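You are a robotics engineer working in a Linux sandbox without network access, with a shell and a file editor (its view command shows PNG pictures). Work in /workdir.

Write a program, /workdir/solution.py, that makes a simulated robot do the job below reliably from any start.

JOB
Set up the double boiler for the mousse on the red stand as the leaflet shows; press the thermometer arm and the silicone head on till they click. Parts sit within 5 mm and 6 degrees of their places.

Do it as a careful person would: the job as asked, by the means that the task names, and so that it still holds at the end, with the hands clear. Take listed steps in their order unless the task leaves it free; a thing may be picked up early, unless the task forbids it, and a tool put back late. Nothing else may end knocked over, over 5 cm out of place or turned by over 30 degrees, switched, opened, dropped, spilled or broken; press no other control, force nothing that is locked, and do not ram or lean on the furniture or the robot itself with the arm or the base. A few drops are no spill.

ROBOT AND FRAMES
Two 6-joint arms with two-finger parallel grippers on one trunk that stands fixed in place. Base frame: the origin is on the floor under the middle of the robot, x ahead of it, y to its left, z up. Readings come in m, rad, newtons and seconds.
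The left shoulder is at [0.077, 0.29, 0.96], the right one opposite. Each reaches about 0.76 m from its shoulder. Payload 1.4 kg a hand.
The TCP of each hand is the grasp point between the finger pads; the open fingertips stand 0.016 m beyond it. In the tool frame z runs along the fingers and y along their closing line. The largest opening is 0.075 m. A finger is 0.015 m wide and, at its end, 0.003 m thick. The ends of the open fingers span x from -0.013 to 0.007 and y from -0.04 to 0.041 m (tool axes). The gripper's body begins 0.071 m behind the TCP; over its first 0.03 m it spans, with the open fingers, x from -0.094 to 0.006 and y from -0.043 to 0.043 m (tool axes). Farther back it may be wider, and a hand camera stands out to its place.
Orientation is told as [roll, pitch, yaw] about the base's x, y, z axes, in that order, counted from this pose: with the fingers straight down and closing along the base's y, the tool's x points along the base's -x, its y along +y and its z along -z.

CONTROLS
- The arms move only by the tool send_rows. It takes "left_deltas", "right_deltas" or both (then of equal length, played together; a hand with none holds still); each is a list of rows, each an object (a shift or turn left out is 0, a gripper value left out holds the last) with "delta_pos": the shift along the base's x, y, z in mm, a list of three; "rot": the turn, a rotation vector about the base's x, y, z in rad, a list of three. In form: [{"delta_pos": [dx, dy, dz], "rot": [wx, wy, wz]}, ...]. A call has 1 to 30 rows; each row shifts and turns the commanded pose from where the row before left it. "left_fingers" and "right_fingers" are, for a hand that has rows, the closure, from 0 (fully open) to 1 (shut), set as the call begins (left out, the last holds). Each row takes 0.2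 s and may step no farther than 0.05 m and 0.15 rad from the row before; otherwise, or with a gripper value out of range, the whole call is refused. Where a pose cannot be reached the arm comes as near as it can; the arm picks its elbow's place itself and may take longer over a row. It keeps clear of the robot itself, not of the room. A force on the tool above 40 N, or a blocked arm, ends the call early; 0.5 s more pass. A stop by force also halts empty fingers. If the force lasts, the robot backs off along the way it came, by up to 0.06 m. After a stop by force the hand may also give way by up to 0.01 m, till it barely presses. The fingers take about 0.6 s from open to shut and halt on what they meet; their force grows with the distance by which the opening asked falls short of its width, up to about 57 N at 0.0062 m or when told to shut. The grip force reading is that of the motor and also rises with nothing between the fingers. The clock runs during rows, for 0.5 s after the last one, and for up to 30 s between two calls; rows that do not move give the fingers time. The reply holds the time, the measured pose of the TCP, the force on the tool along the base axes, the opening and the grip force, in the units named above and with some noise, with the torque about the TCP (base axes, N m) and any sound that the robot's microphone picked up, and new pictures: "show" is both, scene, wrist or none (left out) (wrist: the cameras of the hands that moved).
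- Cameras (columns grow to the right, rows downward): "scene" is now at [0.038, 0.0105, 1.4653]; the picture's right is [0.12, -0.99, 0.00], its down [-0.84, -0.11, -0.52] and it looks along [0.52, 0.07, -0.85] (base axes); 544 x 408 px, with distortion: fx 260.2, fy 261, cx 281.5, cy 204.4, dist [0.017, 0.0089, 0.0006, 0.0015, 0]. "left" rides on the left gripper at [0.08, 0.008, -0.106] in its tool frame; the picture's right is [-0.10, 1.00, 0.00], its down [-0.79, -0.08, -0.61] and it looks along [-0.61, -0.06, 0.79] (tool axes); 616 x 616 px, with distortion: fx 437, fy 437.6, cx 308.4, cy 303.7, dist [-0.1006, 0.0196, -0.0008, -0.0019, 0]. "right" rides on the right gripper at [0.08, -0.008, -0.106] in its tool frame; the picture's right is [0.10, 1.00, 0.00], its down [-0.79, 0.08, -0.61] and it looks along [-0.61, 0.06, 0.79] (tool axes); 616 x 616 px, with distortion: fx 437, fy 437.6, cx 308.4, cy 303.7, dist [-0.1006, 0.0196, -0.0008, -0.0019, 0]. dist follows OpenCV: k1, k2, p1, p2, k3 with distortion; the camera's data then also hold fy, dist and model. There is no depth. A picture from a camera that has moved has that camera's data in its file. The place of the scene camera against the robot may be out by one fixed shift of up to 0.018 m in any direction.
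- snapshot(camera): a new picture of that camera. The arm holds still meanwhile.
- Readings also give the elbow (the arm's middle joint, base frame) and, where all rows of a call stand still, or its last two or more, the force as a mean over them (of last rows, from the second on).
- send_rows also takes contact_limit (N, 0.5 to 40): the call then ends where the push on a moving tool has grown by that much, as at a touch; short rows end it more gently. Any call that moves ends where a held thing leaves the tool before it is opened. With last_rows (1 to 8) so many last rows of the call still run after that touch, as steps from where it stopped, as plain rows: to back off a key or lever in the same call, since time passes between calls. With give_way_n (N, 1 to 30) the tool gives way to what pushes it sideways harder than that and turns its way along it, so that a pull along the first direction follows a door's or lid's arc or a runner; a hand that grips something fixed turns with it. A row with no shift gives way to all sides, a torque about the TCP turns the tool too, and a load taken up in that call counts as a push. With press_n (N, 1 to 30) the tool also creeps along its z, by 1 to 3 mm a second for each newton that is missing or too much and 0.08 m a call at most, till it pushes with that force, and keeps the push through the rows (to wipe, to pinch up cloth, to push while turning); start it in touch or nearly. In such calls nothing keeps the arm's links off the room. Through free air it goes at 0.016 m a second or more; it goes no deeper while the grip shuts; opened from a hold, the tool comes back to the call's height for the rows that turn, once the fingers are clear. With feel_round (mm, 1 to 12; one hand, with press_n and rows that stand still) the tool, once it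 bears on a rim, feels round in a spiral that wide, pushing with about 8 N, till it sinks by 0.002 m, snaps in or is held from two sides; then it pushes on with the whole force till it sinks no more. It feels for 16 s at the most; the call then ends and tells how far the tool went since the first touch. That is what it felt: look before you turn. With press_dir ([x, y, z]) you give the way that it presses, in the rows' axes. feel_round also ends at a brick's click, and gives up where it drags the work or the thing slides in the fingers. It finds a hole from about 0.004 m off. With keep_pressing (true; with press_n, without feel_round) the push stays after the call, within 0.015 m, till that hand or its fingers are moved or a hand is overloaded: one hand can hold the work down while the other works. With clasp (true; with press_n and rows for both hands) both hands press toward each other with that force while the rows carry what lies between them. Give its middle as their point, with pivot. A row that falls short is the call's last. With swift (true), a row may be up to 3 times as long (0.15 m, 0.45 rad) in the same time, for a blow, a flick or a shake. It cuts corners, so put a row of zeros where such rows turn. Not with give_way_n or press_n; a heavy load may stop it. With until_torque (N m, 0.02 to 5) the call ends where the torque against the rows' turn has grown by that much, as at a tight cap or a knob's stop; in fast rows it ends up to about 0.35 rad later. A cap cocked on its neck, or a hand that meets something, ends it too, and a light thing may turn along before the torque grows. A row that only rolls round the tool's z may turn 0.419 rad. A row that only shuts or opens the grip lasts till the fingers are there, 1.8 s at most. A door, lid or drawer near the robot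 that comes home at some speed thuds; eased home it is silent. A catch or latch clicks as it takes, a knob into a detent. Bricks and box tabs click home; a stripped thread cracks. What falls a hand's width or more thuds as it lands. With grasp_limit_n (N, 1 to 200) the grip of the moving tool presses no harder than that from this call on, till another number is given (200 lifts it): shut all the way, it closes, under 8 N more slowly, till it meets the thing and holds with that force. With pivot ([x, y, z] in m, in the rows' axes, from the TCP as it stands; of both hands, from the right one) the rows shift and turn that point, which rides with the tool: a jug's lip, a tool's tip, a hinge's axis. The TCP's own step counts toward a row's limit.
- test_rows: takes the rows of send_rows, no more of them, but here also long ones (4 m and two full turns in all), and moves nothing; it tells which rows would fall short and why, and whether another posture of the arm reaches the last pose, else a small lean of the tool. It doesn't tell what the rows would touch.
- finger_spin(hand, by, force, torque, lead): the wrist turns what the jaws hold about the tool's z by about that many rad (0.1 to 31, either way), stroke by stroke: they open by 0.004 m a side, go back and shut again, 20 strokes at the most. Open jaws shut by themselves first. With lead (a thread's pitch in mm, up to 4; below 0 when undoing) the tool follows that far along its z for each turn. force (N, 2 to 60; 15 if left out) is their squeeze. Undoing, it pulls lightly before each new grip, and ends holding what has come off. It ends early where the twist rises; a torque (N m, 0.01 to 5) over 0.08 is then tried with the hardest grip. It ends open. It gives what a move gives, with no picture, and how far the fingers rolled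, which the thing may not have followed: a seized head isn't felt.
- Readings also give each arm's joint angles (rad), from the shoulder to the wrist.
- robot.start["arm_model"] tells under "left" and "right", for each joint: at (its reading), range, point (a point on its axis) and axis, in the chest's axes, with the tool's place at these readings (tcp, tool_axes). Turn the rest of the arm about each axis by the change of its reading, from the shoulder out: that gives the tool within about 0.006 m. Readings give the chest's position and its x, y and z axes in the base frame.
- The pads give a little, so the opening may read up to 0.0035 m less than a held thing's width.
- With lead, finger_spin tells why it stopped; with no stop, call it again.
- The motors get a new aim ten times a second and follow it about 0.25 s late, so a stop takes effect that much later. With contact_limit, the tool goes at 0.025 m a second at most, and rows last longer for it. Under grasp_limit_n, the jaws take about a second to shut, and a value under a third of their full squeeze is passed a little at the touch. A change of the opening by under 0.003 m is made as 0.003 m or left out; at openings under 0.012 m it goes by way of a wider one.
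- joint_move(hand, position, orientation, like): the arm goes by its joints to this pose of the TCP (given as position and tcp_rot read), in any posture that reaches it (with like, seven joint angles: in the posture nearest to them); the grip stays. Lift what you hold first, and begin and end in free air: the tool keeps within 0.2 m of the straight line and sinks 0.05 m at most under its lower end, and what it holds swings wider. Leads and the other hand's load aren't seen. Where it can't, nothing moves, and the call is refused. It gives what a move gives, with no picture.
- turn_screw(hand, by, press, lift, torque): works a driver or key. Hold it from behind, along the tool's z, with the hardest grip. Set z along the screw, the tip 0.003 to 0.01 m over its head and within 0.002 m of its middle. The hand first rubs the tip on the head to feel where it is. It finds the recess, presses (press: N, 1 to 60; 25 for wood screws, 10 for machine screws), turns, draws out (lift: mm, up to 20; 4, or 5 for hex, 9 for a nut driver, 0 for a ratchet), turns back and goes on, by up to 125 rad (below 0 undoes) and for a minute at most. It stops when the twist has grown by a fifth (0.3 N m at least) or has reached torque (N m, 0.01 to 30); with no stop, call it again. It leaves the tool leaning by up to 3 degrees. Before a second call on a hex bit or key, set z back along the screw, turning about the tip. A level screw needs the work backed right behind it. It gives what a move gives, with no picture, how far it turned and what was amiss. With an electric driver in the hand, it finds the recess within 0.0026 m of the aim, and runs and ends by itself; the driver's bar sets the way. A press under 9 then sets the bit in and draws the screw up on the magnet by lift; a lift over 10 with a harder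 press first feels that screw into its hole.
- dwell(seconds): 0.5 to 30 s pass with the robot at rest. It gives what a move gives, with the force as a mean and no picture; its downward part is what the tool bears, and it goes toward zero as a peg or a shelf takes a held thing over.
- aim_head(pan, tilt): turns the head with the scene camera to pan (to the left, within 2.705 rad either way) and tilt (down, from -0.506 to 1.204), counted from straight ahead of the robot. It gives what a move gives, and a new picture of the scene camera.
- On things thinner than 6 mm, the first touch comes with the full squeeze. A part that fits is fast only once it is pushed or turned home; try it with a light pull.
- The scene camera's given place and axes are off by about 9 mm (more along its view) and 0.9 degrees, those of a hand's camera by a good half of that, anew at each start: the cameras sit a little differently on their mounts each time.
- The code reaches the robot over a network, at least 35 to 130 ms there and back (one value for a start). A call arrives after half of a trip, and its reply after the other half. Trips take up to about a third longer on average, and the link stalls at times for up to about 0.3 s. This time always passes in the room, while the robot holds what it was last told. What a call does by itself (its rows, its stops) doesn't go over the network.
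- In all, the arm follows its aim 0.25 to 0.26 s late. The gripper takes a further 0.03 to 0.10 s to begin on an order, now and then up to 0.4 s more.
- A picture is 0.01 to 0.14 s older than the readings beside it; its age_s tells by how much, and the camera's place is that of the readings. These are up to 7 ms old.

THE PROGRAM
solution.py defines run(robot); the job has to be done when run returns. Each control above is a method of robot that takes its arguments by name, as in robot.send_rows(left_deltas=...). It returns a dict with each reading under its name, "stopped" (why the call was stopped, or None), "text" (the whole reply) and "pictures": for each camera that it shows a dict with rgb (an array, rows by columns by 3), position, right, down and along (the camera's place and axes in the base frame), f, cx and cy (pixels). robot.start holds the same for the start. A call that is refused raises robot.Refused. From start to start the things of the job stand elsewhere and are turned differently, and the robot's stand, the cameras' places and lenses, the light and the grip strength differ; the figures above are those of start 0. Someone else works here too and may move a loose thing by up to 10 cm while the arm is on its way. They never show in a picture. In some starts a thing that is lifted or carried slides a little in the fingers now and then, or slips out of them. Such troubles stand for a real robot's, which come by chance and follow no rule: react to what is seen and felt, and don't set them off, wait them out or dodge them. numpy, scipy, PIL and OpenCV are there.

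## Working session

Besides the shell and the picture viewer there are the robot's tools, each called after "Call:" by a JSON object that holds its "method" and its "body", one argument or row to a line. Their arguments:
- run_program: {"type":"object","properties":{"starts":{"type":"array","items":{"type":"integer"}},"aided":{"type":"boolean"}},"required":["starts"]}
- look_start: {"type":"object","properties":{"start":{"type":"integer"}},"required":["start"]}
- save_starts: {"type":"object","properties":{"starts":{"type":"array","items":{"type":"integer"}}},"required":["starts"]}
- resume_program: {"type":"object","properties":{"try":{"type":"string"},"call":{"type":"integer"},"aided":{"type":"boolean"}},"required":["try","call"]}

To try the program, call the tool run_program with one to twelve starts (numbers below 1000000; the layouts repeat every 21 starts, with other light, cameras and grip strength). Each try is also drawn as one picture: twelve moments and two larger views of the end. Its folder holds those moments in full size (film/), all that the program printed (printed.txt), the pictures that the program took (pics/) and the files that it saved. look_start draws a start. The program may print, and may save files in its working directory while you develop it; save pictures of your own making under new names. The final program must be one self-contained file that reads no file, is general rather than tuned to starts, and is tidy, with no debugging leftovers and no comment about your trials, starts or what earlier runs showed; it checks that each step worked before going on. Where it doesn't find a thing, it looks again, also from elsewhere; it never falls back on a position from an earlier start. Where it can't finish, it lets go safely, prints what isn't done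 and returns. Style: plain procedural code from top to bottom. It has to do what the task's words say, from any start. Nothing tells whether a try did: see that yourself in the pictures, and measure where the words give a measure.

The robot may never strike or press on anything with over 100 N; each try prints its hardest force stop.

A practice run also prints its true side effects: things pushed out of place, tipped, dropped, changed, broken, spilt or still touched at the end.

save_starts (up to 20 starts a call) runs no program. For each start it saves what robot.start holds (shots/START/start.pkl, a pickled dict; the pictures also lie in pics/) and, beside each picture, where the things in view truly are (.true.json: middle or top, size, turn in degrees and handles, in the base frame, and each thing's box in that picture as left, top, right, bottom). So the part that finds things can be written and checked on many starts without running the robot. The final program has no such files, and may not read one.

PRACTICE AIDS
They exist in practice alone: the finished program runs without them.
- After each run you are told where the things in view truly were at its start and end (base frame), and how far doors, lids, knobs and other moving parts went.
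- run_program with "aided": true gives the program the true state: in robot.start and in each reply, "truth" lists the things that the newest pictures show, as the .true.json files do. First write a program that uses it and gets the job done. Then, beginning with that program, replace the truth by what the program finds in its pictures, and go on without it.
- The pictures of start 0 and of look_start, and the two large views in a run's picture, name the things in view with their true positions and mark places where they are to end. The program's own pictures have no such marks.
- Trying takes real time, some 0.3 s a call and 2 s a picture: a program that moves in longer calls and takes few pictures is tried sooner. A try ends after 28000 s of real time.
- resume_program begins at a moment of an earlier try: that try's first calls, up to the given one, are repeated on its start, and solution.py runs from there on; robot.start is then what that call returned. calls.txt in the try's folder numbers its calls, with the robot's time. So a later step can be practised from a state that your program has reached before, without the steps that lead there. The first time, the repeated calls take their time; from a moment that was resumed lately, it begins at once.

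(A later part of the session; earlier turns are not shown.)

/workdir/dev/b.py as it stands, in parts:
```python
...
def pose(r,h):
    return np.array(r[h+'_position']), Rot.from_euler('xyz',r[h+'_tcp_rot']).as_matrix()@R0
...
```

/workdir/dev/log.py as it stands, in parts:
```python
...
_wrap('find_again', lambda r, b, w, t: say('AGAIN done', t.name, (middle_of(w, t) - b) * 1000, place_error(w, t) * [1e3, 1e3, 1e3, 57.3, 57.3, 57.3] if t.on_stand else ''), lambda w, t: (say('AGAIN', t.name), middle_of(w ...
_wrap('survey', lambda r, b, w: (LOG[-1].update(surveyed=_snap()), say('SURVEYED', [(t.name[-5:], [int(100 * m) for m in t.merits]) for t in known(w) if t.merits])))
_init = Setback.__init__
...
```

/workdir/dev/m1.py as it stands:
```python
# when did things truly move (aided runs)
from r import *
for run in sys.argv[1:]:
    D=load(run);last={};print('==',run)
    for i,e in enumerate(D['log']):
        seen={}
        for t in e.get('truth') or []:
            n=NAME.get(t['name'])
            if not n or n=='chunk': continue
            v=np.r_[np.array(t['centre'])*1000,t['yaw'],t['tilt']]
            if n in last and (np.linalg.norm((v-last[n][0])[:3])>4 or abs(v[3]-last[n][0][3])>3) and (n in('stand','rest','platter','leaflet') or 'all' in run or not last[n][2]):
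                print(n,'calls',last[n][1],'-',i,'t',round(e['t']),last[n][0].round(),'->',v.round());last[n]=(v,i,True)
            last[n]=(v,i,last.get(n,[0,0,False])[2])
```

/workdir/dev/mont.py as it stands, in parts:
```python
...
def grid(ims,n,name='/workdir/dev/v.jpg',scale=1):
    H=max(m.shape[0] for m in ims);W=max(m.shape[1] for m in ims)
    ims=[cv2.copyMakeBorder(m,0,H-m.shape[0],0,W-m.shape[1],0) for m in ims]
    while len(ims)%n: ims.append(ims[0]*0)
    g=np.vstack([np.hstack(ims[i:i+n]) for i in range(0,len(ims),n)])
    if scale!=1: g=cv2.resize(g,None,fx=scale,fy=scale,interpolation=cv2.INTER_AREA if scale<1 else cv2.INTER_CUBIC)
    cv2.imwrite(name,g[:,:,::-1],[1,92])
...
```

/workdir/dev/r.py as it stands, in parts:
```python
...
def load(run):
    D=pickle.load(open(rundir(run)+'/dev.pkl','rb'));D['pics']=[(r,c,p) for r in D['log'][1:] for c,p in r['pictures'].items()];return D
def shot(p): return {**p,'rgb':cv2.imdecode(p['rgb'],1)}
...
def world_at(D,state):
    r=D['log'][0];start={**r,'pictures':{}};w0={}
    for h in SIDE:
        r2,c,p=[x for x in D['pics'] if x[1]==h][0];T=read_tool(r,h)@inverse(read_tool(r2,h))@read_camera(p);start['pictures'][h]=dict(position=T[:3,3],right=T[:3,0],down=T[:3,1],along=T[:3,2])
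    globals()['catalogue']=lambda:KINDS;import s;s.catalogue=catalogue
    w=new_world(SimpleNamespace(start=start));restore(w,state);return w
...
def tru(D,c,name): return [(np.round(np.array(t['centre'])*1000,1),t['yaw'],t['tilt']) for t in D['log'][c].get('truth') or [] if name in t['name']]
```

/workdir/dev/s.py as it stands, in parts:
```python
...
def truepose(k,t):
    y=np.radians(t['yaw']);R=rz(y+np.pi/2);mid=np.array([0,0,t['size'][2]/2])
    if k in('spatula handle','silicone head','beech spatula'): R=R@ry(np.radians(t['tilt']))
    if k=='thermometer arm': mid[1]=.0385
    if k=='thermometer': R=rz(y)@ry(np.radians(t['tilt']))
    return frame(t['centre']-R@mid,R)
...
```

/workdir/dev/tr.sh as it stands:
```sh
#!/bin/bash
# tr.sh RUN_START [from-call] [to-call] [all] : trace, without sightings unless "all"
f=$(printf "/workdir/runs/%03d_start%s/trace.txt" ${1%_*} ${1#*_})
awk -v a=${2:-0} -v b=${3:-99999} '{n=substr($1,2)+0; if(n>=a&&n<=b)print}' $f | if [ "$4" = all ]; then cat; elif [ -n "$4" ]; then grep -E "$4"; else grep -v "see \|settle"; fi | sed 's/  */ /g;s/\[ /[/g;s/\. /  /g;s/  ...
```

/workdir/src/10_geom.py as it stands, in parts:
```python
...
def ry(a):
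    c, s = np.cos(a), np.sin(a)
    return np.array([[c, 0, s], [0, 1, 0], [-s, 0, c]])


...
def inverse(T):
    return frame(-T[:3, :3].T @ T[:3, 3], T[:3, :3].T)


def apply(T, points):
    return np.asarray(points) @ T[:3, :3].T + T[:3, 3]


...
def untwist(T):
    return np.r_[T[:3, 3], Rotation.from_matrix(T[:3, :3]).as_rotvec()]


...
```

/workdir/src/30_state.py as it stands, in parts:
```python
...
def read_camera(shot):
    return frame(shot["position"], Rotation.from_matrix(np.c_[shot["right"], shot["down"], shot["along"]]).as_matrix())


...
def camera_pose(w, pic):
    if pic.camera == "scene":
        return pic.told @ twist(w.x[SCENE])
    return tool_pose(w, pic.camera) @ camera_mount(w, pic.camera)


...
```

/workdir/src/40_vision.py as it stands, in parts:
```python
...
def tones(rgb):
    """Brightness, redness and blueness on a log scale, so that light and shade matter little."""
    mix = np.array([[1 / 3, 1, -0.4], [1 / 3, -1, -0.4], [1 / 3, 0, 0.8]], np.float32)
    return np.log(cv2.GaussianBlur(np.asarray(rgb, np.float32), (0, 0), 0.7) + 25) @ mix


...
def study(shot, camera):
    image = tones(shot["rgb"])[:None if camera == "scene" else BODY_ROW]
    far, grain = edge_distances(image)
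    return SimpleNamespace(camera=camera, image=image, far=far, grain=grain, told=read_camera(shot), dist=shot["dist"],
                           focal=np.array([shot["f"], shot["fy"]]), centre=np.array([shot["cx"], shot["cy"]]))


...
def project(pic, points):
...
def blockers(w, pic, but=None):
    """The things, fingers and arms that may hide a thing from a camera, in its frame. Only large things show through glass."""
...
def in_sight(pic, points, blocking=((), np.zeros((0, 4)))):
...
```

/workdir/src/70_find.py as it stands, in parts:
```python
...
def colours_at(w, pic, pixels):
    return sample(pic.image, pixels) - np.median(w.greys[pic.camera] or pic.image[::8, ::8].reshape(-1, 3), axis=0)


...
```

```bash
cd /workdir; ls runs/023_start38; ls runs/023_start38/film; cat runs/023_start38/printed.txt | cut -c1-200 | head; cd dev; python3 m1.py 23_29 23_32 23_34 23_35 23_36 23_37 23_38 23_39 2>&1 | tail -20; ./tr.sh 23_37 0 110 'FOUND|WRONG|SEED|SURV|AGAIN'
```

```text
calls.txt
dev.pkl
film
film.png
pics
printed.txt
solution.py
trace.txt
00_0s.png
01_38s.png
02_102s.png
03_175s.png
04_238s.png
05_316s.png
06_418s.png
07_526s.png
08_664s.png
09_763s.png
10_839s.png
11_939s.png
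Not done: spatula handle, silicone head
silicone head calls 430 - 431 t 1001 [ 328. -142.  766.  -86.   89.] -> [ 329. -142.  801.  -86.   89.]
beech spatula calls 461 - 462 t 1059 [ 401. -268.  763.  -86.   90.] -> [ 398. -268.  795.  -86.   91.]
== 23_38
pot calls 53 - 54 t 212 [478. 304. 776. 177.   0.] -> [476. 304. 806. 177.   1.]
bowl calls 82 - 83 t 263 [693. 361. 773. 173.   1.] -> [689. 360. 797. 174.   2.]
cup calls 188 - 189 t 465 [376. 151. 761. -81.   0.] -> [375. 150. 785. -81.   1.]
thermometer arm calls 218 - 219 t 524 [ 406. -344.  747.  -87.    0.] -> [ 406. -344.  782.  -87.    0.]
thermometer calls 251 - 252 t 589 [ 694. -327.  760.    7.   79.] -> [ 694. -327.  796.    7.   79.]
spatula handle calls 302 - 303 t 687 [ 556. -352.  765.  -91.   90.] -> [ 555. -352.  797.  -91.   90.]
silicone head calls 356 - 357 t 777 [ 490. -279.  766.  -90.   90.] -> [ 488. -279.  800.  -90.   90.]
beech spatula calls 390 - 391 t 837 [ 552. -411.  763.  -90.   90.] -> [ 549. -410.  797.  -90.   90.]
== 23_39
pot calls 44 - 45 t 176 [317. 453. 776. 178.   0.] -> [351. 409. 776. 177.   0.]
bowl calls 90 - 91 t 263 [564. 429. 773.  24.   1.] -> [559. 428. 796.  25.   4.]
cup calls 231 - 232 t 551 [256. 293. 761.  32.   0.] -> [255. 290. 783.  32.   1.]
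thermometer arm calls 256 - 257 t 602 [ 654. -160.  747.  158.    0.] -> [ 651. -171.  749.  176.    0.]
thermometer calls 322 - 323 t 719 [ 416. -133.  755.  -14.   75.] -> [ 415. -133.  790.  -14.   75.]
spatula handle calls 357 - 358 t 788 [ 360. -237.  764.  -90.   90.] -> [ 360. -237.  801.  -90.   90.]
silicone head calls 385 - 386 t 838 [ 293. -166.  766.  -90.   90.] -> [ 294. -165.  802.  -90.   91.]
beech spatula calls 418 - 419 t 906 [ 357. -296.  763.  -90.   90.] -> [ 357. -296.  796.  -90.   90.]
[3 p0] FOUND stand scene 0 [445.5 150.7 821.5] [] tilt 0
[5 p2] FOUND stand scene 2 [449.1 144 821.5] [] tilt 0
[5 p2] FOUND leaflet scene 2 [629.7 156.9 873 ] [] tilt 0
[26 p11] FOUND platter left 11 [258.5 138.8 744 ] [0.91] tilt 0
[26 p11] FOUND cup left 11 [266.4 282.2 761 ] [0.78] tilt 0
[26 p11] FOUND chunk 1 left 11 [286.7 163.5 755.2] [0.9] tilt 3
[26 p11] FOUND chunk 2 left 11 [238.9 193.9 755.1] [0.72] tilt 0
[28 p12] FOUND pot left 12 [314.3 523.4 776.4] [0.72] tilt 0
[30 p13] FOUND bowl left 13 [570.7 444.2 772.8] [0.64] tilt 0
[34 p15] FOUND silicone head right 15 [327.7 -152.4 748.8] [0.6] tilt 83
[34 p15] FOUND th arm right 15 [224.1 -139.6 746.5] [0.82] tilt 1
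[36 p16] FOUND rest right 16 [398.1 -210.1 793 ] [0.92] tilt 0
[36 p16] FOUND beech sp right 16 [391.9 -278.6 764.5] [0.88] tilt 90
[36 p16] FOUND silicone head right 16 [322 -150.7 768.1] [0.88] tilt 90
[38 p17] FOUND sp handle right 17 [359.6 -221.7 768.6] [0.66] tilt 91
[38 p17] FOUND th right 17 [514.3 -215.8 757.9] [0.68] tilt 81
[85 p40] WRONG leaflet 73 []
[91 p43] SEEDED leaflet
[91 p43] WRONG sp handle 27 [np.float64(0.6558785318897697), np.float64(0.6792338191236753), np.float64(0.6761528634952712), np.float64(0.7501623856311187), np.float64(0.
[93 p44] FOUND sp handle right 44 [389.3 -221.2 766.3] [0.91] tilt 91
[95 p45] WRONG chunk 3 9000 []
[97 p46] FOUND chunk 3 left 46 [548.8 211.6 746.3] [0.87] tilt 4
[99 p47] SURVEYED [('aflet', [90, 90]), ('rest', [91, 71, 87, 68, 64, 93, 67, 91, 60]), ('atter', [90, 88, 87, 98, 86, 33, 97, 86]), ('pot', [72, 56, 75, 68, 73]), ('bowl
```

```bash
cd /workdir/dev; cat r.py o.py m1.py; ./tr.sh 23_35 0 110 'FOUND|WRONG|SEED|SURV|AGAIN'
```

```text
from s import *
def rundir(run):
    a=str(run).split('_');return sorted(glob.glob('/workdir/runs/%s_start%s'%('%03d'%int(a[0]) if a[0] else '*',a[1] if a[1:] else '*')))[-1]
def load(run):
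    D=pickle.load(open(rundir(run)+'/dev.pkl','rb'));D['pics']=[(r,c,p) for r in D['log'][1:] for c,p in r['pictures'].items()];return D
def shot(p): return {**p,'rgb':cv2.imdecode(p['rgb'],1)}
KINDS=catalogue()
def overlay(p,cam,items,txt='',zoom=None,size=616):
    p=shot(p);pic=SimpleNamespace(dist=p['dist'],focal=np.array([p['f'],p['fy']]),centre=np.array([p['cx'],p['cy']]))
    U=[project(pic,apply(T,showing(KINDS[n] if isinstance(n,str) else n,inverse(T)[:3,3])[:,:3])) for n,T,_ in items]
    z,o=size/616,np.zeros(2)
    if zoom is not None and U:
        u=np.clip(U[zoom],0,615);z=np.clip(size*.8/(np.ptp(u,axis=0).max()+1),z,4);o=np.clip((u.min(0)+u.max(0))/2-size/2/z,0,616-size/z)
    m=cv2.warpAffine((255*(p['rgb']/255.)**.7).astype('u1'),np.array([[z,0,-z*o[0]],[0,z,-z*o[1]]]),(size,size),flags=cv2.INTER_CUBIC)
    for u,(n,T,q) in zip(U,items):
        for v in (u-o)*z: cv2.circle(m,tuple((np.clip(v,-99,999)*16).astype(int)),10,(0,255,0) if q>.55 else (255,0,255),-1,cv2.LINE_AA,4)
    m=np.ascontiguousarray(m if cam=='scene' else m[::-1,::-1]);cv2.putText(m,txt,(5,20),0,.6,(255,255,0),2);return m
def world_at(D,state):
    r=D['log'][0];start={**r,'pictures':{}};w0={}
    for h in SIDE:
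        r2,c,p=[x for x in D['pics'] if x[1]==h][0];T=read_tool(r,h)@inverse(read_tool(r2,h))@read_camera(p);start['pictures'][h]=dict(position=T[:3,3],right=T[:3,0],down=T[:3,1],along=T[:3,2])
    globals()['catalogue']=lambda:KINDS;import s;s.catalogue=catalogue
    w=new_world(SimpleNamespace(start=start));restore(w,state);return w
def restore(w,st,things=True):
    w.x[:66]=st['x'][:66];w.P[:66]=0;w.P[:,:66]=0;w.P[:66,:66]=st['P'][:66,:66]
    for h,a in st['arms'].items(): w.arms[h].__dict__.update(a)
    if things:
        w.P=st['P'].copy();w.__dict__.update(st['misc']);w.greys={c:list(g) for c,g in st.get('greys',w.greys).items()}
        for n,v in st['things'].items():
            t=w.things[n];t.pose,t.hand,t.merits=v[:3];t.__dict__.update(v[3] if v[3:] else {});t.merits=list(t.merits or []);t.first=getattr(t,'first',None) if getattr(t,'first',None) is not None else t.pose
            if t.hand: w.arms[t.hand].held=t
if __name__=='__main__':
    D=load(sys.argv[1]);ims=[];a=sys.argv[3:]+[None]*3
    for i in eval(sys.argv[2]):
        r,c,p=D['pics'][i];it={}
        for e in D['ev']:
            if e[0]==i and (e[1] not in it or e[3]>it[e[1]][2]): it[e[1]]=e[1:]
        k=[j for j,n in enumerate(it) if a[2] and n.endswith(a[2])]
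        ims.append(overlay(p,c,list(it.values()) if a[2]!='raw' else [],f'{i} {c}',zoom=k[0] if k else None,size=int(a[1] or 400)))
    grid(ims,int(a[0] or 4))
def at(run,c):
    D=load(run);return D,world_at(D,[e['state'] for e in D['log'][:c+1] if 'state' in e][-1])
def tru(D,c,name): return [(np.round(np.array(t['centre'])*1000,1),t['yaw'],t['tilt']) for t in D['log'][c].get('truth') or [] if name in t['name']]
# o.py RUN "[pics]" cols size : overlay of all known things as believed when the picture was taken
from r import *
D=load(sys.argv[1]);ims=[]
for i in eval(sys.argv[2]):
    r,c,p=D['pics'][i];w=world_at(D,r['state']);C=inverse(camera_pose(w,SimpleNamespace(camera=c,told=read_camera(p))))
    ims.append(overlay(p,c,[(t.name,C@pose_of(w,t),1) for t in known(w) if (C@pose_of(w,t))[2,3]>.05 and t.name!='leaflet'],f'{i} {c}',size=int(sys.argv[4])))
grid(ims,int(sys.argv[3]))
# when did things truly move (aided runs)
from r import *
for run in sys.argv[1:]:
    D=load(run);last={};print('==',run)
    for i,e in enumerate(D['log']):
        seen={}
        for t in e.get('truth') or []:
            n=NAME.get(t['name'])
            if not n or n=='chunk': continue
            v=np.r_[np.array(t['centre'])*1000,t['yaw'],t['tilt']]
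            if n in last and (np.linalg.norm((v-last[n][0])[:3])>4 or abs(v[3]-last[n][0][3])>3) and (n in('stand','rest','platter','leaflet') or 'all' in run or not last[n][2]):
                print(n,'calls',last[n][1],'-',i,'t',round(e['t']),last[n][0].round(),'->',v.round());last[n]=(v,i,True)
            last[n]=(v,i,last.get(n,[0,0,False])[2])
[3 p0] FOUND stand scene 0 [563.3 88.9 821.5] [] tilt 0
[3 p0] FOUND leaflet scene 0 [768.4 94.6 872.9] [] tilt 0
[23 p9] FOUND platter left 9 [369.1 104.6 744 ] [0.7] tilt 0
[23 p9] FOUND cup left 9 [345.9 305.7 761.1] [0.85] tilt 0
[23 p9] FOUND sp handle left 9 [283.6 61.7 745 ] [0.71] tilt 90
[23 p9] FOUND chunk 1 left 9 [344.4 235.5 748.6] [0.92] tilt 2
[23 p9] FOUND chunk 2 left 9 [549.6 319 747.1] [0.91] tilt 2
[23 p9] FOUND chunk 3 left 9 [334.9 57.9 755.9] [0.61] tilt 175
[25 p10] FOUND pot left 10 [415.2 493.5 776.2] [0.75] tilt 0
[29 p12] FOUND rest right 12 [481 -214.3 793.7] [0.64] tilt 0
[29 p12] FOUND sp handle right 12 [473.9 -230.5 764.7] [0.62] tilt 90
[29 p12] FOUND silicone head right 12 [410.2 -149.4 769.6] [0.94] tilt 91
[29 p12] FOUND th arm right 12 [373.3 -51.4 745.7] [0.86] tilt 4
[29 p12] FOUND th right 12 [233.9 58.6 750.9] [0.68] tilt 82
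[31 p13] FOUND rest right 13 [480.5 -218.2 793.1] [0.83] tilt 0
[31 p13] FOUND beech sp right 13 [466.2 -288.6 767 ] [0.89] tilt 91
[31 p13] FOUND th right 13 [589.2 -259.6 758.4] [0.86] tilt 77
[39 p17] FOUND bowl left 17 [689.2 446.3 772.9] [0.67] tilt 0
[41 p18] FOUND bowl left 18 [689 447.9 772.8] [0.77] tilt 0
[48 p21] FOUND chunk 3 scene 21 [332.5 56.9 755.6] [] tilt 1
[52 p23] FOUND chunk 3 right 23 [335.7 53.6 755.9] [0.68] tilt 6
[84 p39] WRONG chunk 3 9000 []
[86 p40] FOUND chunk 3 left 40 [332.7 54.8 757 ] [0.76] tilt 21
[88 p41] SURVEYED [('rest', [83, 63, 77, 77, 74, 69, 77, 50]), ('atter', [70, 81, 63, 70, 91, 98, 94, 90, 94, 81]), ('pot', [74, 89, 81, 78, 76]), ('bowl', [77, 71, 91, 5
```

```bash
cd /workdir/dev; ./tr.sh 23_37 0 95 'leaflet' | head -40; python3 r.py 23_37 "[0,2]" 2 700; python3 - <<'E'
from r import *
D=load('23_37')
print([ (i,tru(D,i,'leaflet')) for i in range(0,12)])
print(D['log'][4]['call'])
E
```

```text
[3 p0] see s0 leaflet m0.62 w0.47 s0 sh1.00 [-2.7 0.9 -1.4] [0.2 0.1 -0.5]
[3 p0] see s0 leaflet m0.44 w0.37 s0 sh1.00 [-3.9 -0.5 -1.2] [0.2 0.2 -0.4]
[3 p0] see s0 leaflet m0.49 w0.43 s4 sh0.87 [-21.3 -1.7 -9.2] [-0.3 0.8 0.5]
[3 p0] see s0 leaflet m0.36 w0.23 s1 sh1.00 [-8.5 2.4 -4.6] [0.3 0.3 -0.1]
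[3 p0] see s0 leaflet m0.39 w0.18 s0 sh1.00 [-6.1 -1.9 -1.9] [0 0.2 -0 ]
[5 p2] see s2 leaflet m0.66 w0.51 s0 sh1.00 [-4.9 -1.4 -0.2] [0.1 0.1 -0.3]
[5 p2] see s2 leaflet m0.58 w0.48 s2 sh1.00 [-18.2 -1 -5.5] [-0.1 0.6 -0 ]
[5 p2] see s2 leaflet m0.53 w0.48 s0 sh0.98 [-1.4 -3.1 -2.8] [-0.1 0.1 -0.1]
[5 p2] see s2 leaflet m0.58 w0.41 s8 sh1.00 [-32.1 -8.4 -8.7] [0.3 1.2 -0.8]
[5 p2] see s2 leaflet m0.67 w0.60 s1 sh0.94 [1.3 -1.6 -4.7] [-0.1 0.1 -0 ]
[5 p2] FOUND leaflet scene 2 [629.7 156.9 873 ] [] tilt 0
[30 p13] see l13 leaflet m0.57 w0.14 s5 sh0.16 [6.2 -9.7 1.2] [-0.2 -0.2 0.3]
[30 p13] see l13 leaflet m0.58 w0.32 s2 sh0.16 wide [0.5 -9.5 0.1] [-0 -0 0.8]
[32 p14] see l14 leaflet m0.43 w0.03 s8 sh0.28 [3.2 -6.1 -0.2] [-0.2 -0.1 0.9]
[32 p14] see l14 leaflet m0.62 w0.49 s2 sh0.28 wide [-3.9 -7.1 0 ] [-0.2 -0 1.1]
[34 p15] see r15 leaflet m0.60 w0.08 s1 sh0.18 [-0.7 -0.2 -0.1] [-0 -0 -0.5]
[34 p15] see r15 leaflet m0.62 w0.11 s0 sh0.18 wide [-1.2 -1 -0.1] [-0 -0 -1.1]
[38 p17] see r17 leaflet m0.61 w0.60 s6 sh0.19 [-2.4 -8.6 -1.7] [-0 0.2 0.1]
[38 p17] see r17 leaflet m0.62 w0.61 s2 sh0.19 wide [-2.4 -9.8 -0.5] [-0 0 -0.1]
[40 p18] see r18 leaflet m0.44 w0.33 s2 sh0.50 [0.8 2.2 -0.1] [-0 -0 -0.7]
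[40 p18] see r18 leaflet m0.52 w0.45 s3 sh0.50 wide [1.1 10.1 -0 ] [-0.1 -0 -0.8]
[46 p21] see l21 leaflet m0.65 w0.45 s3 sh0.25 [3.6 -3.8 0.2] [-0.2 -0.1 1.3]
[46 p21] see l21 leaflet m0.65 w0.45 s1 sh0.25 wide [4.1 -3.7 0.1] [-0.1 -0 1.6]
[50 p23] see r23 leaflet m0.33 w0.26 s0 sh0.30 [-0.5 0.9 0.1] [-0 -0 -0.2]
[50 p23] see r23 leaflet m0.41 w0.20 s2 sh0.30 wide [-3.5 -5.5 -0.3] [0 0 -1.5]
[52 p24] see r24 leaflet m0.63 w0.08 s4 sh0.19 [-1.2 3.1 0.2] [-0.2 -0.2 1.4]
[52 p24] see r24 leaflet m0.62 w0.00 s2 sh0.18 wide [-1.9 5.2 0.1] [-0.1 -0.1 2.5]
[57 p26] see l26 leaflet m0.42 w0.42 s0 sh0.17 [0.2 1 0 ] [0 -0 -0.1]
[57 p26] see l26 leaflet m0.55 w0.20 s3 sh0.16 wide [-0.5 -1 -0 ] [0 -0 -3.2]
[61 p28] see l28 leaflet m0.50 w0.37 s3 sh0.19 [3.2 5.4 0 ] [0.1 -0 -1.1]
[61 p28] see l28 leaflet m0.47 w0.31 s2 sh0.19 wide [1.2 5.6 -0.1] [0.1 -0 -2.2]
[63 p29] see l29 leaflet m0.65 w0.55 s9 sh0.35 [-2.5 -6.8 0.1] [-0.2 -0 -3.3]
[63 p29] see l29 leaflet m0.66 w0.56 s3 sh0.35 wide [-2.6 -6.8 0 ] [-0.1 -0 -3.3]
[65 p30] see r30 leaflet m0.42 w0.21 s0 sh0.23 [0.8 -1.1 0.2] [0 -0 -0.1]
[65 p30] see r30 leaflet m0.51 w0.41 s2 sh0.23 wide [0.5 -9.1 0.1] [0 -0 -0.2]
[69 p32] see r32 leaflet m0.60 w0.56 s0 sh0.16 [0.4 0.1 0 ] [0 0 0.]
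[69 p32] see r32 leaflet m0.57 w0.52 s0 sh0.16 wide [-1.4 -1.6 -0.1] [0 0 -0.5]
[71 p33] see r33 leaflet m0.51 w0.42 s1 sh0.52 [-0.4 2.5 -0.1] [-0 -0 -0.1]
[71 p33] see r33 leaflet m0.54 w0.51 s3 sh0.52 wide [-0.1 10.1 0 ] [-0.1 -0.1 -0.1]
[75 p35] see l35 leaflet m0.41 w0.00 s14 sh0.18 [2.1 14.2 -0.3] [0.1 0 -0.7]
[(0, [(array([677., 150., 873.]), -90.0, 0)]), (1, [(array([677., 150., 873.]), -90.0, 0)]), (2, [(array([677., 150., 873.]), -90.0, 0)]), (3, [(array([677., 150., 873.]), -90.0, 0)]), (4, [(array([677., 150., 873.]), -90.0, 0)]), (5, [(array([677., 150., 873.]), -90.0, 0)]), (6, [(array([677., 150., 873.]), -90.0, 0)]), (7, [(array([677., 150., 873.]), -90.0, 0)]), (8, [(array([677., 150., 873.]), -90.0, 0)]), (9, [(array([677., 150., 873.]), -90.0, 0)]), (10, [(array([677., 150., 873.]), -90.0, 0)]), (11, [(array([677., 150., 873.]), -90.0, 0)])]
('aim_head', {'pan': 0, 'tilt': 0.85})
```

View /workdir/dev/v.jpg

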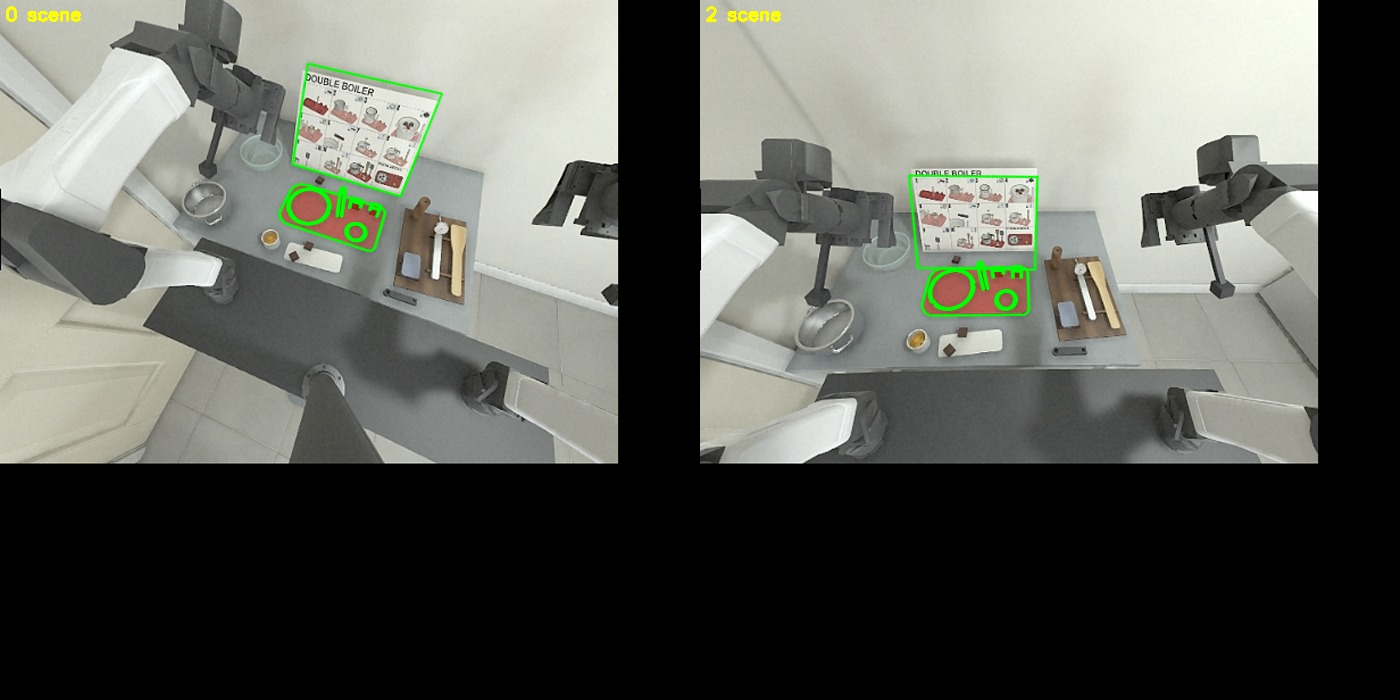

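```bash
cd /workdir/dev; cat > l1.py <<'E'
from r import *
# rectify the leaflet from scene/wrist pictures using truth
out=[]
for run in ['23_29','23_38','23_32']:
    D=load(run);best=[]
    L=[t for e in D['log'] for t in e.get('truth') or [] if 'leaflet' in t['name']][0];S=[t for e in D['log'] for t in e.get('truth') or [] if 'pot stand' in t['name']][0]
    print(L['size'])
    for i,(r,c,p) in enumerate(D['pics']):
        if 'state' not in r or i<12 or c=='scene' or i>60: continue
        w=world_at(D,r['state']);T=w.things['stand'].pose@inverse(truepose('stand',S))@truepose('leaflet',L)
        pic=SimpleNamespace(camera=c,told=read_camera(p),dist=p['dist'],focal=np.array([p['f'],p['fy']]),centre=np.array([p['cx'],p['cy']]))
        v,u=np.mgrid[180:-180:-.66,230:-230:-.66]
        P=(np.stack([-2+0*u,u,v],-1)@ry(np.radians(35)).T+[-3,0,133])/1000
        U=project(pic,apply(inverse(camera_pose(w,pic))@T,P));best.append((((U>0)&(U<[616,458])).all(-1).mean(),i,U))
    best.sort(key=lambda b:-b[0])
    for sh,i,U in best[:2 if run!='23_32' else 0]:
        print(run,i,sh);out.append(cv2.remap(shot(D['pics'][i][2])['rgb'],U.astype('f4'),None,cv2.INTER_CUBIC))
grid(out,2)
E
python3 l1.py
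```

```text
[0.42, 0.193, 0.265]
23_29 60 0.8643821506088364
23_29 44 0.8167210599061389
[0.42, 0.193, 0.265]
23_38 56 0.9496350134800637
23_38 58 0.9464318560444815
[0.42, 0.193, 0.265]
```

View /workdir/dev/v.jpg

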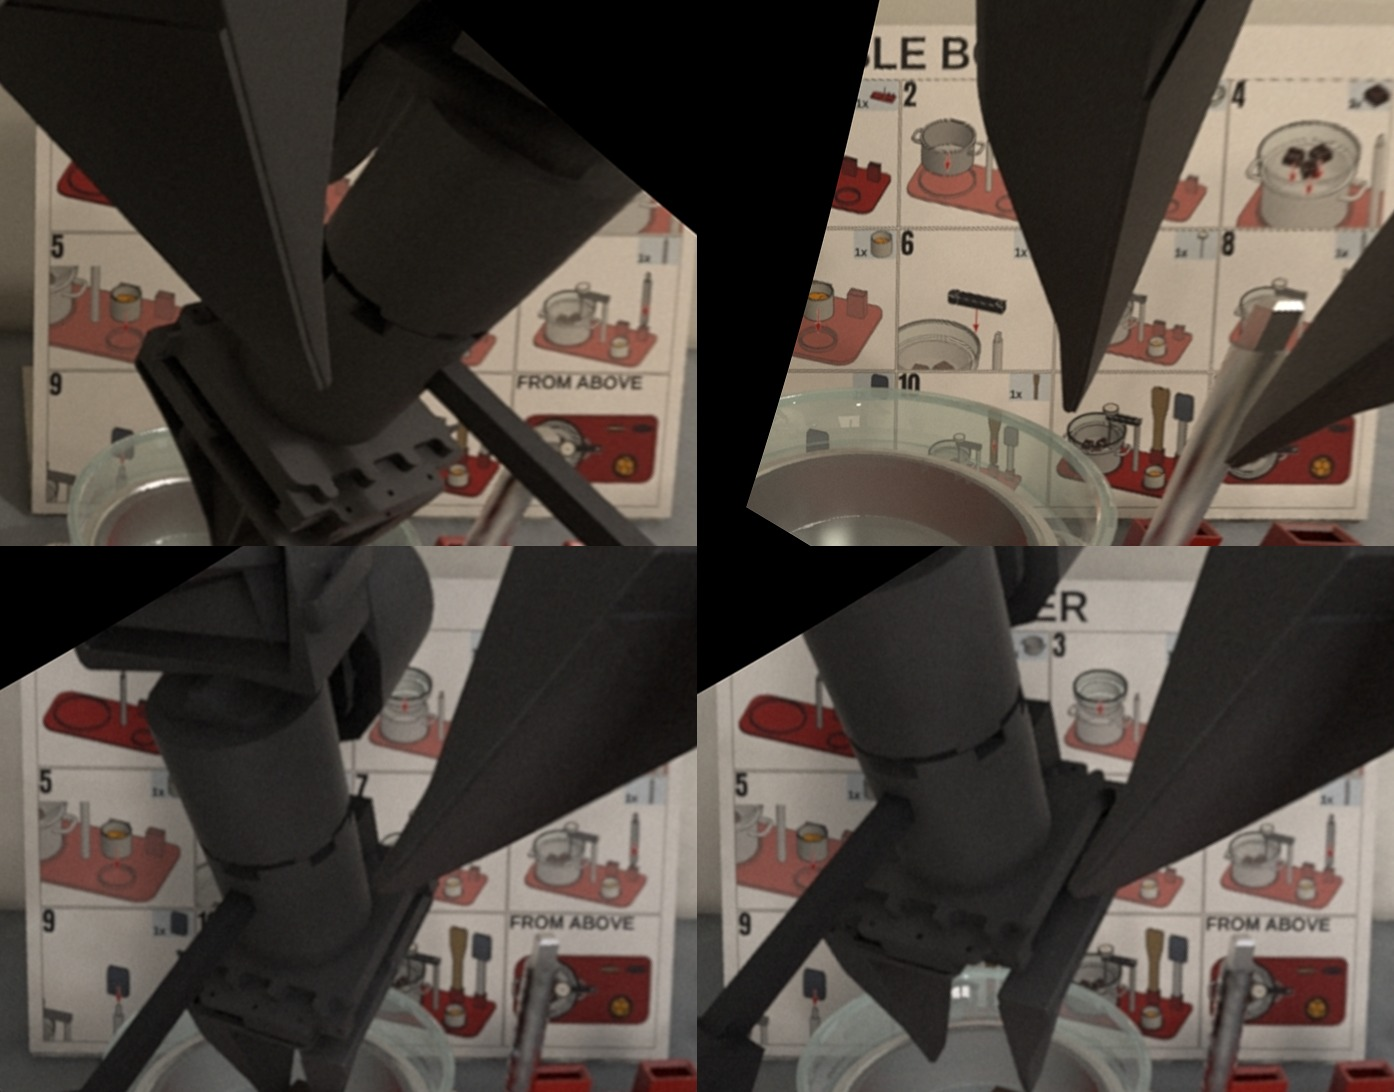

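```bash
cd /workdir/dev; cat > l2.py <<'E'
from r import *
import os
acc=[];data=[]
for d in sorted(glob.glob('/workdir/runs/0*/dev.pkl')):
    run=d.split('/')[-2].replace('_start','_')
    if int(run[:3])<14: continue
    D=load(run)
    try:
        L=[t for e in D['log'] for t in e.get('truth') or [] if 'leaflet' in t['name']][0];S=[t for e in D['log'] for t in e.get('truth') or [] if 'pot stand' in t['name']][0]
        st=[e['surveyed'] for e in D['log'] if 'surveyed' in e][0]
    except Exception as e: continue
    r,c,p=D['pics'][0]
    if c!='scene': continue
    w=world_at(D,st);T=w.things['stand'].pose@inverse(truepose('stand',S))@truepose('leaflet',L)
    print(run,(untwist(inverse(T)@w.things['leaflet'].pose)*[1e3,1e3,1e3,57,57,57]).round()[[0,1,5]],end=' ')
    pic=study(shot(p),c)
    v,u=np.mgrid[180:-180:-1,230:-230:-1]
    P=(np.stack([-2+0*u,u,v],-1)@ry(np.radians(35)).T+[-3,0,133])/1000
    U=project(pic,apply(inverse(camera_pose(w,pic))@T,P));acc.append(colours_at(w,pic,U))
A=np.array(acc);np.save('/tmp/leaf.npy',A);m=np.median(A,0)
im=np.hstack([np.clip(128+m[...,0]*200,0,255),np.clip(m[...,1]*300,0,255),np.clip(np.percentile(A[...,1],10,0)*300,0,255)]).astype('u1')
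cv2.imwrite('v.jpg',im);print(len(A))
E
python3 l2.py
```

```text
018_19 [-56. -35.   3.] 018_6 [ 1. 10.  0.] 020_1 [-2. -2.  0.] 020_19 [10.  5.  1.] 020_2 [  8. -10.  -3.] 020_6 [-2.  2.  1.] 021_21 [ 1. 13.  1.] 021_24 [1. 2. 0.] 021_25 [-1.  5.  0.] 021_26 [  8. -52.   0.] 021_27 [-26.  12.   2.] 021_28 [1. 4. 0.] 022_30 [ 1.  4. -0.] 022_31 [2. 2. 0.] 022_33 [-2. 20.  3.] 022_41 [-7. -5. -2.] 023_29 [6. 2. 1.] 023_32 [ 2. -1. -1.] 023_34 [0. 4. 1.] 023_35 [-2.  4.  1.] 023_36 [ 8. -2. -1.] 023_37 [ 0.  4. -0.] 023_38 [-4. -5. -2.] 023_39 [-4. 11.  0.] 24
```

View /workdir/dev/v.jpg

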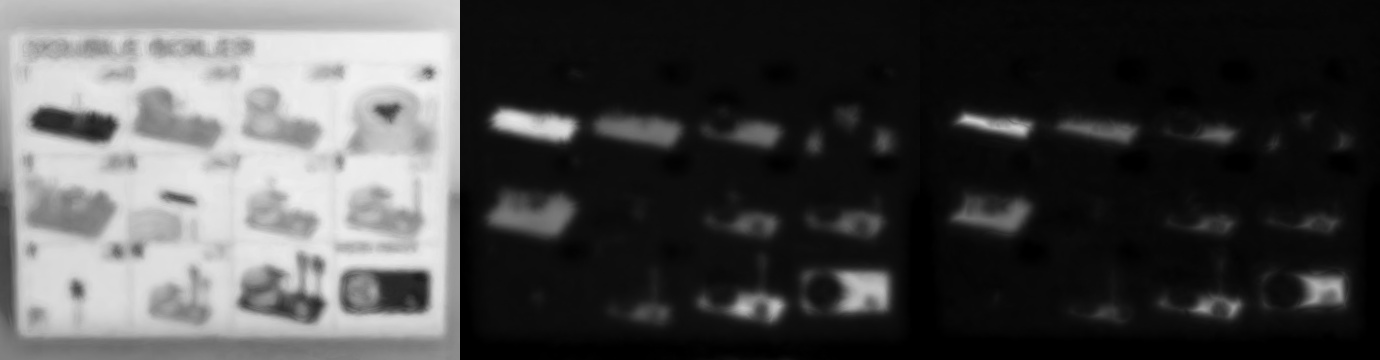

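```bash
cd /workdir/dev; cat > l3.py <<'E'
from r import *
acc=[];v,u=np.mgrid[175:-175:-.5,225:-225:-.5]
P=(np.stack([-2+0*u,u,v],-1)@ry(np.radians(35)).T+[-3,0,133])/1000
for run in ['23_29','23_32','23_34','23_35','23_36','23_38','23_39','22_30']:
    D=load(run)
    L=[t for e in D['log'] for t in e.get('truth') or [] if 'leaflet' in t['name']][0];S=[t for e in D['log'] for t in e.get('truth') or [] if 'pot stand' in t['name']][0]
    for i,(r,c,p) in enumerate(D['pics'][:70]):
        if 'state' not in r or i<9 or c=='scene': continue
        w=world_at(D,r['state']);T=w.things['stand'].pose@inverse(truepose('stand',S))@truepose('leaflet',L)
        pic=SimpleNamespace(camera=c,told=read_camera(p),dist=p['dist'],focal=np.array([p['f'],p['fy']]),centre=np.array([p['cx'],p['cy']]),image=np.zeros((458,616)))
        Q=apply(inverse(camera_pose(w,pic))@T,P);ok=in_sight(pic,Q[5::10,5::10].reshape(-1,3),blockers(w,pic,w.things['leaflet'])).reshape(70,90).repeat(10,0).repeat(10,1)
        if ok.mean()<.3: continue
        im=cv2.remap(shot(p)['rgb'],project(pic,Q).astype('f4'),None,cv2.INTER_CUBIC).astype('f4')
        im*=200/np.percentile(im[ok],85,0);im[~ok]=np.nan;acc.append(im.astype('f2'))
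print(len(acc));m=np.nanmedian(np.array(acc[:70]),0).astype('f4')
im=cv2.resize(np.clip(np.nan_to_num(m),0,255).astype('u1'),None,fx=1.5,fy=1.5);cv2.imwrite('/tmp/leaf.png',im[...,::-1]);cv2.imwrite('v.jpg',im[...,::-1])
E
python3 l3.py 2>&1 | tail -1
```

```text
109
```

View /workdir/dev/v.jpg

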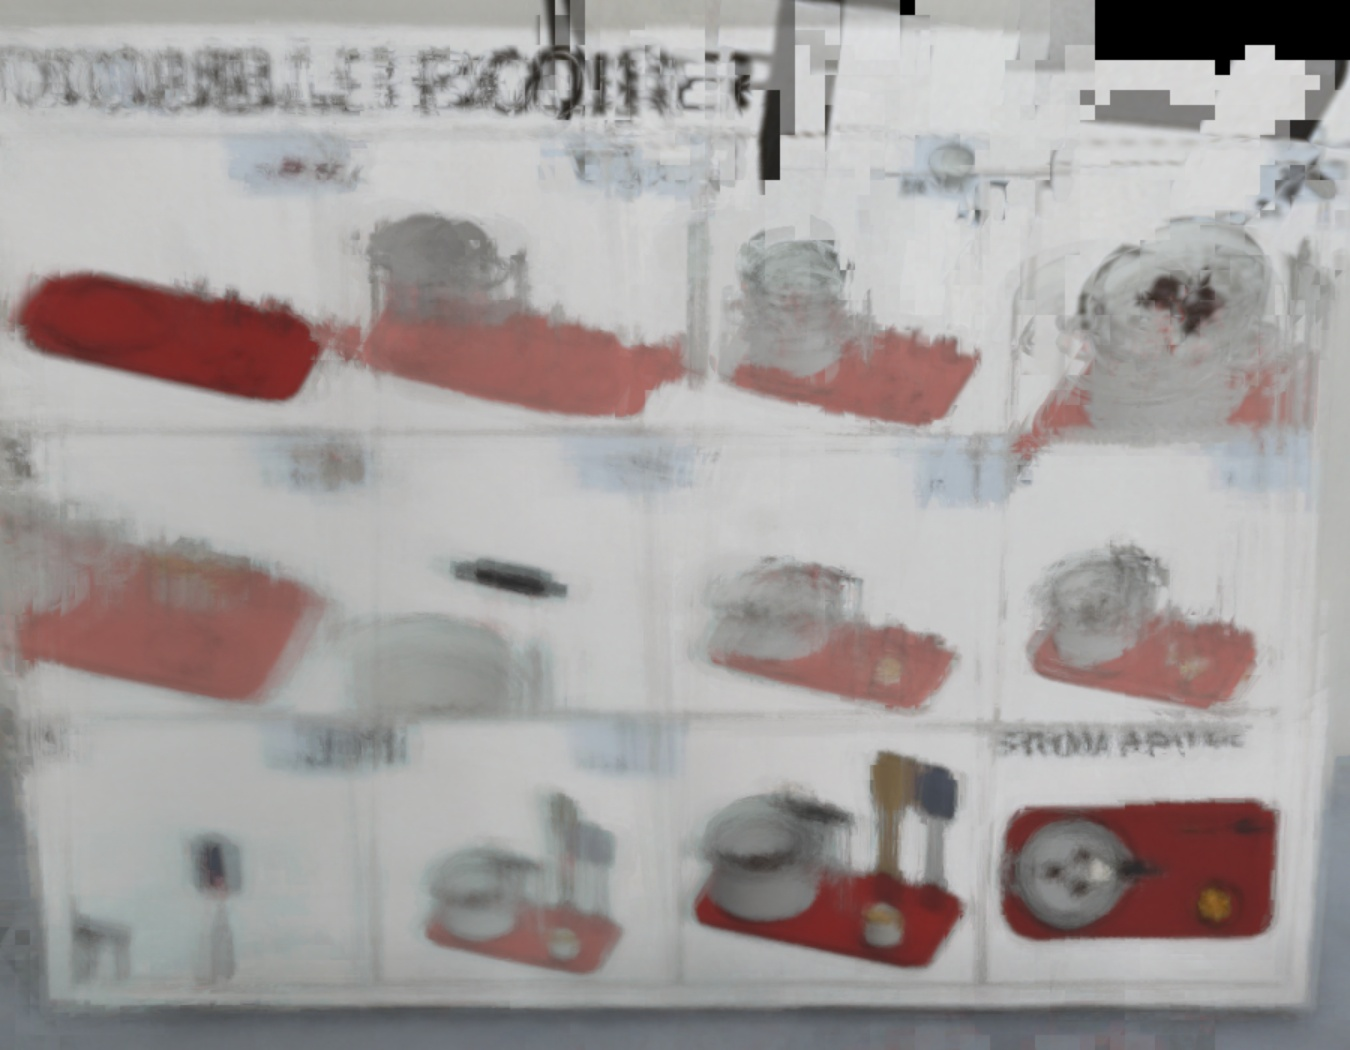

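```bash
cd /workdir/dev; cat > l4.py <<'E'
from r import *
from scipy.optimize import minimize
V=[]
v,u=np.mgrid[20:280:3,190:-190:-3]
def plane(x0,lean,u=u,v=v): return (np.stack([0*u,u,v],-1)@ry(np.radians(lean)).T+[x0,0,0])/1000
for run in ['23_29','23_32','23_34','23_35','23_36','23_38','23_39','22_30']:
    D=load(run)
    L=[t for e in D['log'] for t in e.get('truth') or [] if 'leaflet' in t['name']][0];S=[t for e in D['log'] for t in e.get('truth') or [] if 'pot stand' in t['name']][0]
    for i,(r,c,p) in enumerate(D['pics'][:70]):
        if 'state' not in r or i<9: continue
        w=world_at(D,r['state']);T=w.things['stand'].pose@inverse(truepose('stand',S))@truepose('leaflet',L)
        pic=SimpleNamespace(camera=c,told=read_camera(p),dist=p['dist'],focal=np.array([p['f'],p['fy']]),centre=np.array([p['cx'],p['cy']]),image=np.zeros((458,616)))
        C=inverse(camera_pose(w,pic))@T;Q=apply(C,plane(-95,27));B=blockers(w,pic,w.things['leaflet']);ok=in_sight(pic,Q.reshape(-1,3),B).reshape(u.shape)
        if ok.mean()<.3: continue
        V.append((run,pic,C,tones(shot(p)['rgb'])[...,1],ok,shot(p)['rgb'],B))
def cost(a):
    P=plane(*a);tot=0
    for run in set(x[0] for x in V):
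        I=np.array([np.where(ok,cv2.remap(im,project(pic,apply(C,P)).astype('f4'),None,1),np.nan) for r_,pic,C,im,ok,*_ in V if r_==run]);I-=np.nanmedian(I,(1,2),keepdims=True)
        tot+=np.nansum(np.abs(I-np.nanmean(I,0)))
    return tot
import warnings;warnings.simplefilter('ignore')
for l in (15,20,25,30,35): print(l,[round(cost((x,l))) for x in (-105,-100,-95,-90,-85)])
r=minimize(cost,[-95,22],method='Nelder-Mead',options=dict(xatol=.2,fatol=5));print(r.x,r.fun)
pickle.dump((V,r.x),open('/tmp/V.pkl','wb'))
E
python3 l4.py
```

```text
15 [58816, 57750, 55888, 53710, 51959]
20 [57114, 54944, 52024, 49179, 46554]
25 [51634, 47626, 43246, 39854, 37004]
30 [39549, 34600, 32885, 33722, 34911]
35 [33686, 35084, 37856, 40662, 42842]
[-64.99  23.03] 33672.6015625
```

```bash
cd /workdir/dev; cat > l5.py <<'E'
from r import *
import warnings;warnings.simplefilter('ignore')
src=open('l4.py').read();V,_=pickle.load(open('/tmp/V.pkl','rb'))
exec(src[src.index('v,u=np'):src.index('for run in [')]);exec(src[src.index('def cost'):src.index('import warn')])
R={(x,l):cost((x,l)) for l in (22,24,25,26,28,30,32) for x in range(-100,-59,5)}
for l in (22,24,25,26,28,30,32): print(l,[round(R[x,l]/100) for x in range(-100,-59,5)])
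a=min(R,key=R.get);print(a)
v,u=np.mgrid[320:-20:-.5,225:-225:-.5];P=plane(*a,u,v);acc=[]
for run,pic,C,_,_,rgb,B in V[:80]:
    Q=apply(C,P);ok=in_sight(pic,Q[5::10,5::10].reshape(-1,3),B).reshape(68,90).repeat(10,0).repeat(10,1)
    im=cv2.remap(rgb,project(pic,Q).astype('f4'),None,cv2.INTER_CUBIC).astype('f4');im*=200/np.percentile(im[ok],85,0);im[~ok]=np.nan;acc.append(im.astype('f2'))
m=np.nanmedian(np.array(acc),0).astype('f4')
im=cv2.resize(np.clip(np.nan_to_num(m),0,255).astype('u1'),None,fx=1.5,fy=1.5);cv2.imwrite('/tmp/leaf.png',im[...,::-1]);cv2.imwrite('v.jpg',im[...,::-1])
E
python3 l5.py
```

```text
22 [527, 492, 460, 430, 399, 374, 353, 340, 337]
24 [496, 455, 421, 390, 364, 346, 337, 339, 348]
25 [476, 432, 399, 370, 349, 339, 338, 346, 359]
26 [454, 409, 376, 353, 340, 338, 344, 355, 372]
28 [402, 358, 340, 338, 342, 352, 366, 383, 403]
30 [346, 329, 337, 349, 363, 379, 397, 416, 434]
32 [324, 336, 356, 375, 394, 413, 431, 447, 463]
(-100, 32)
```

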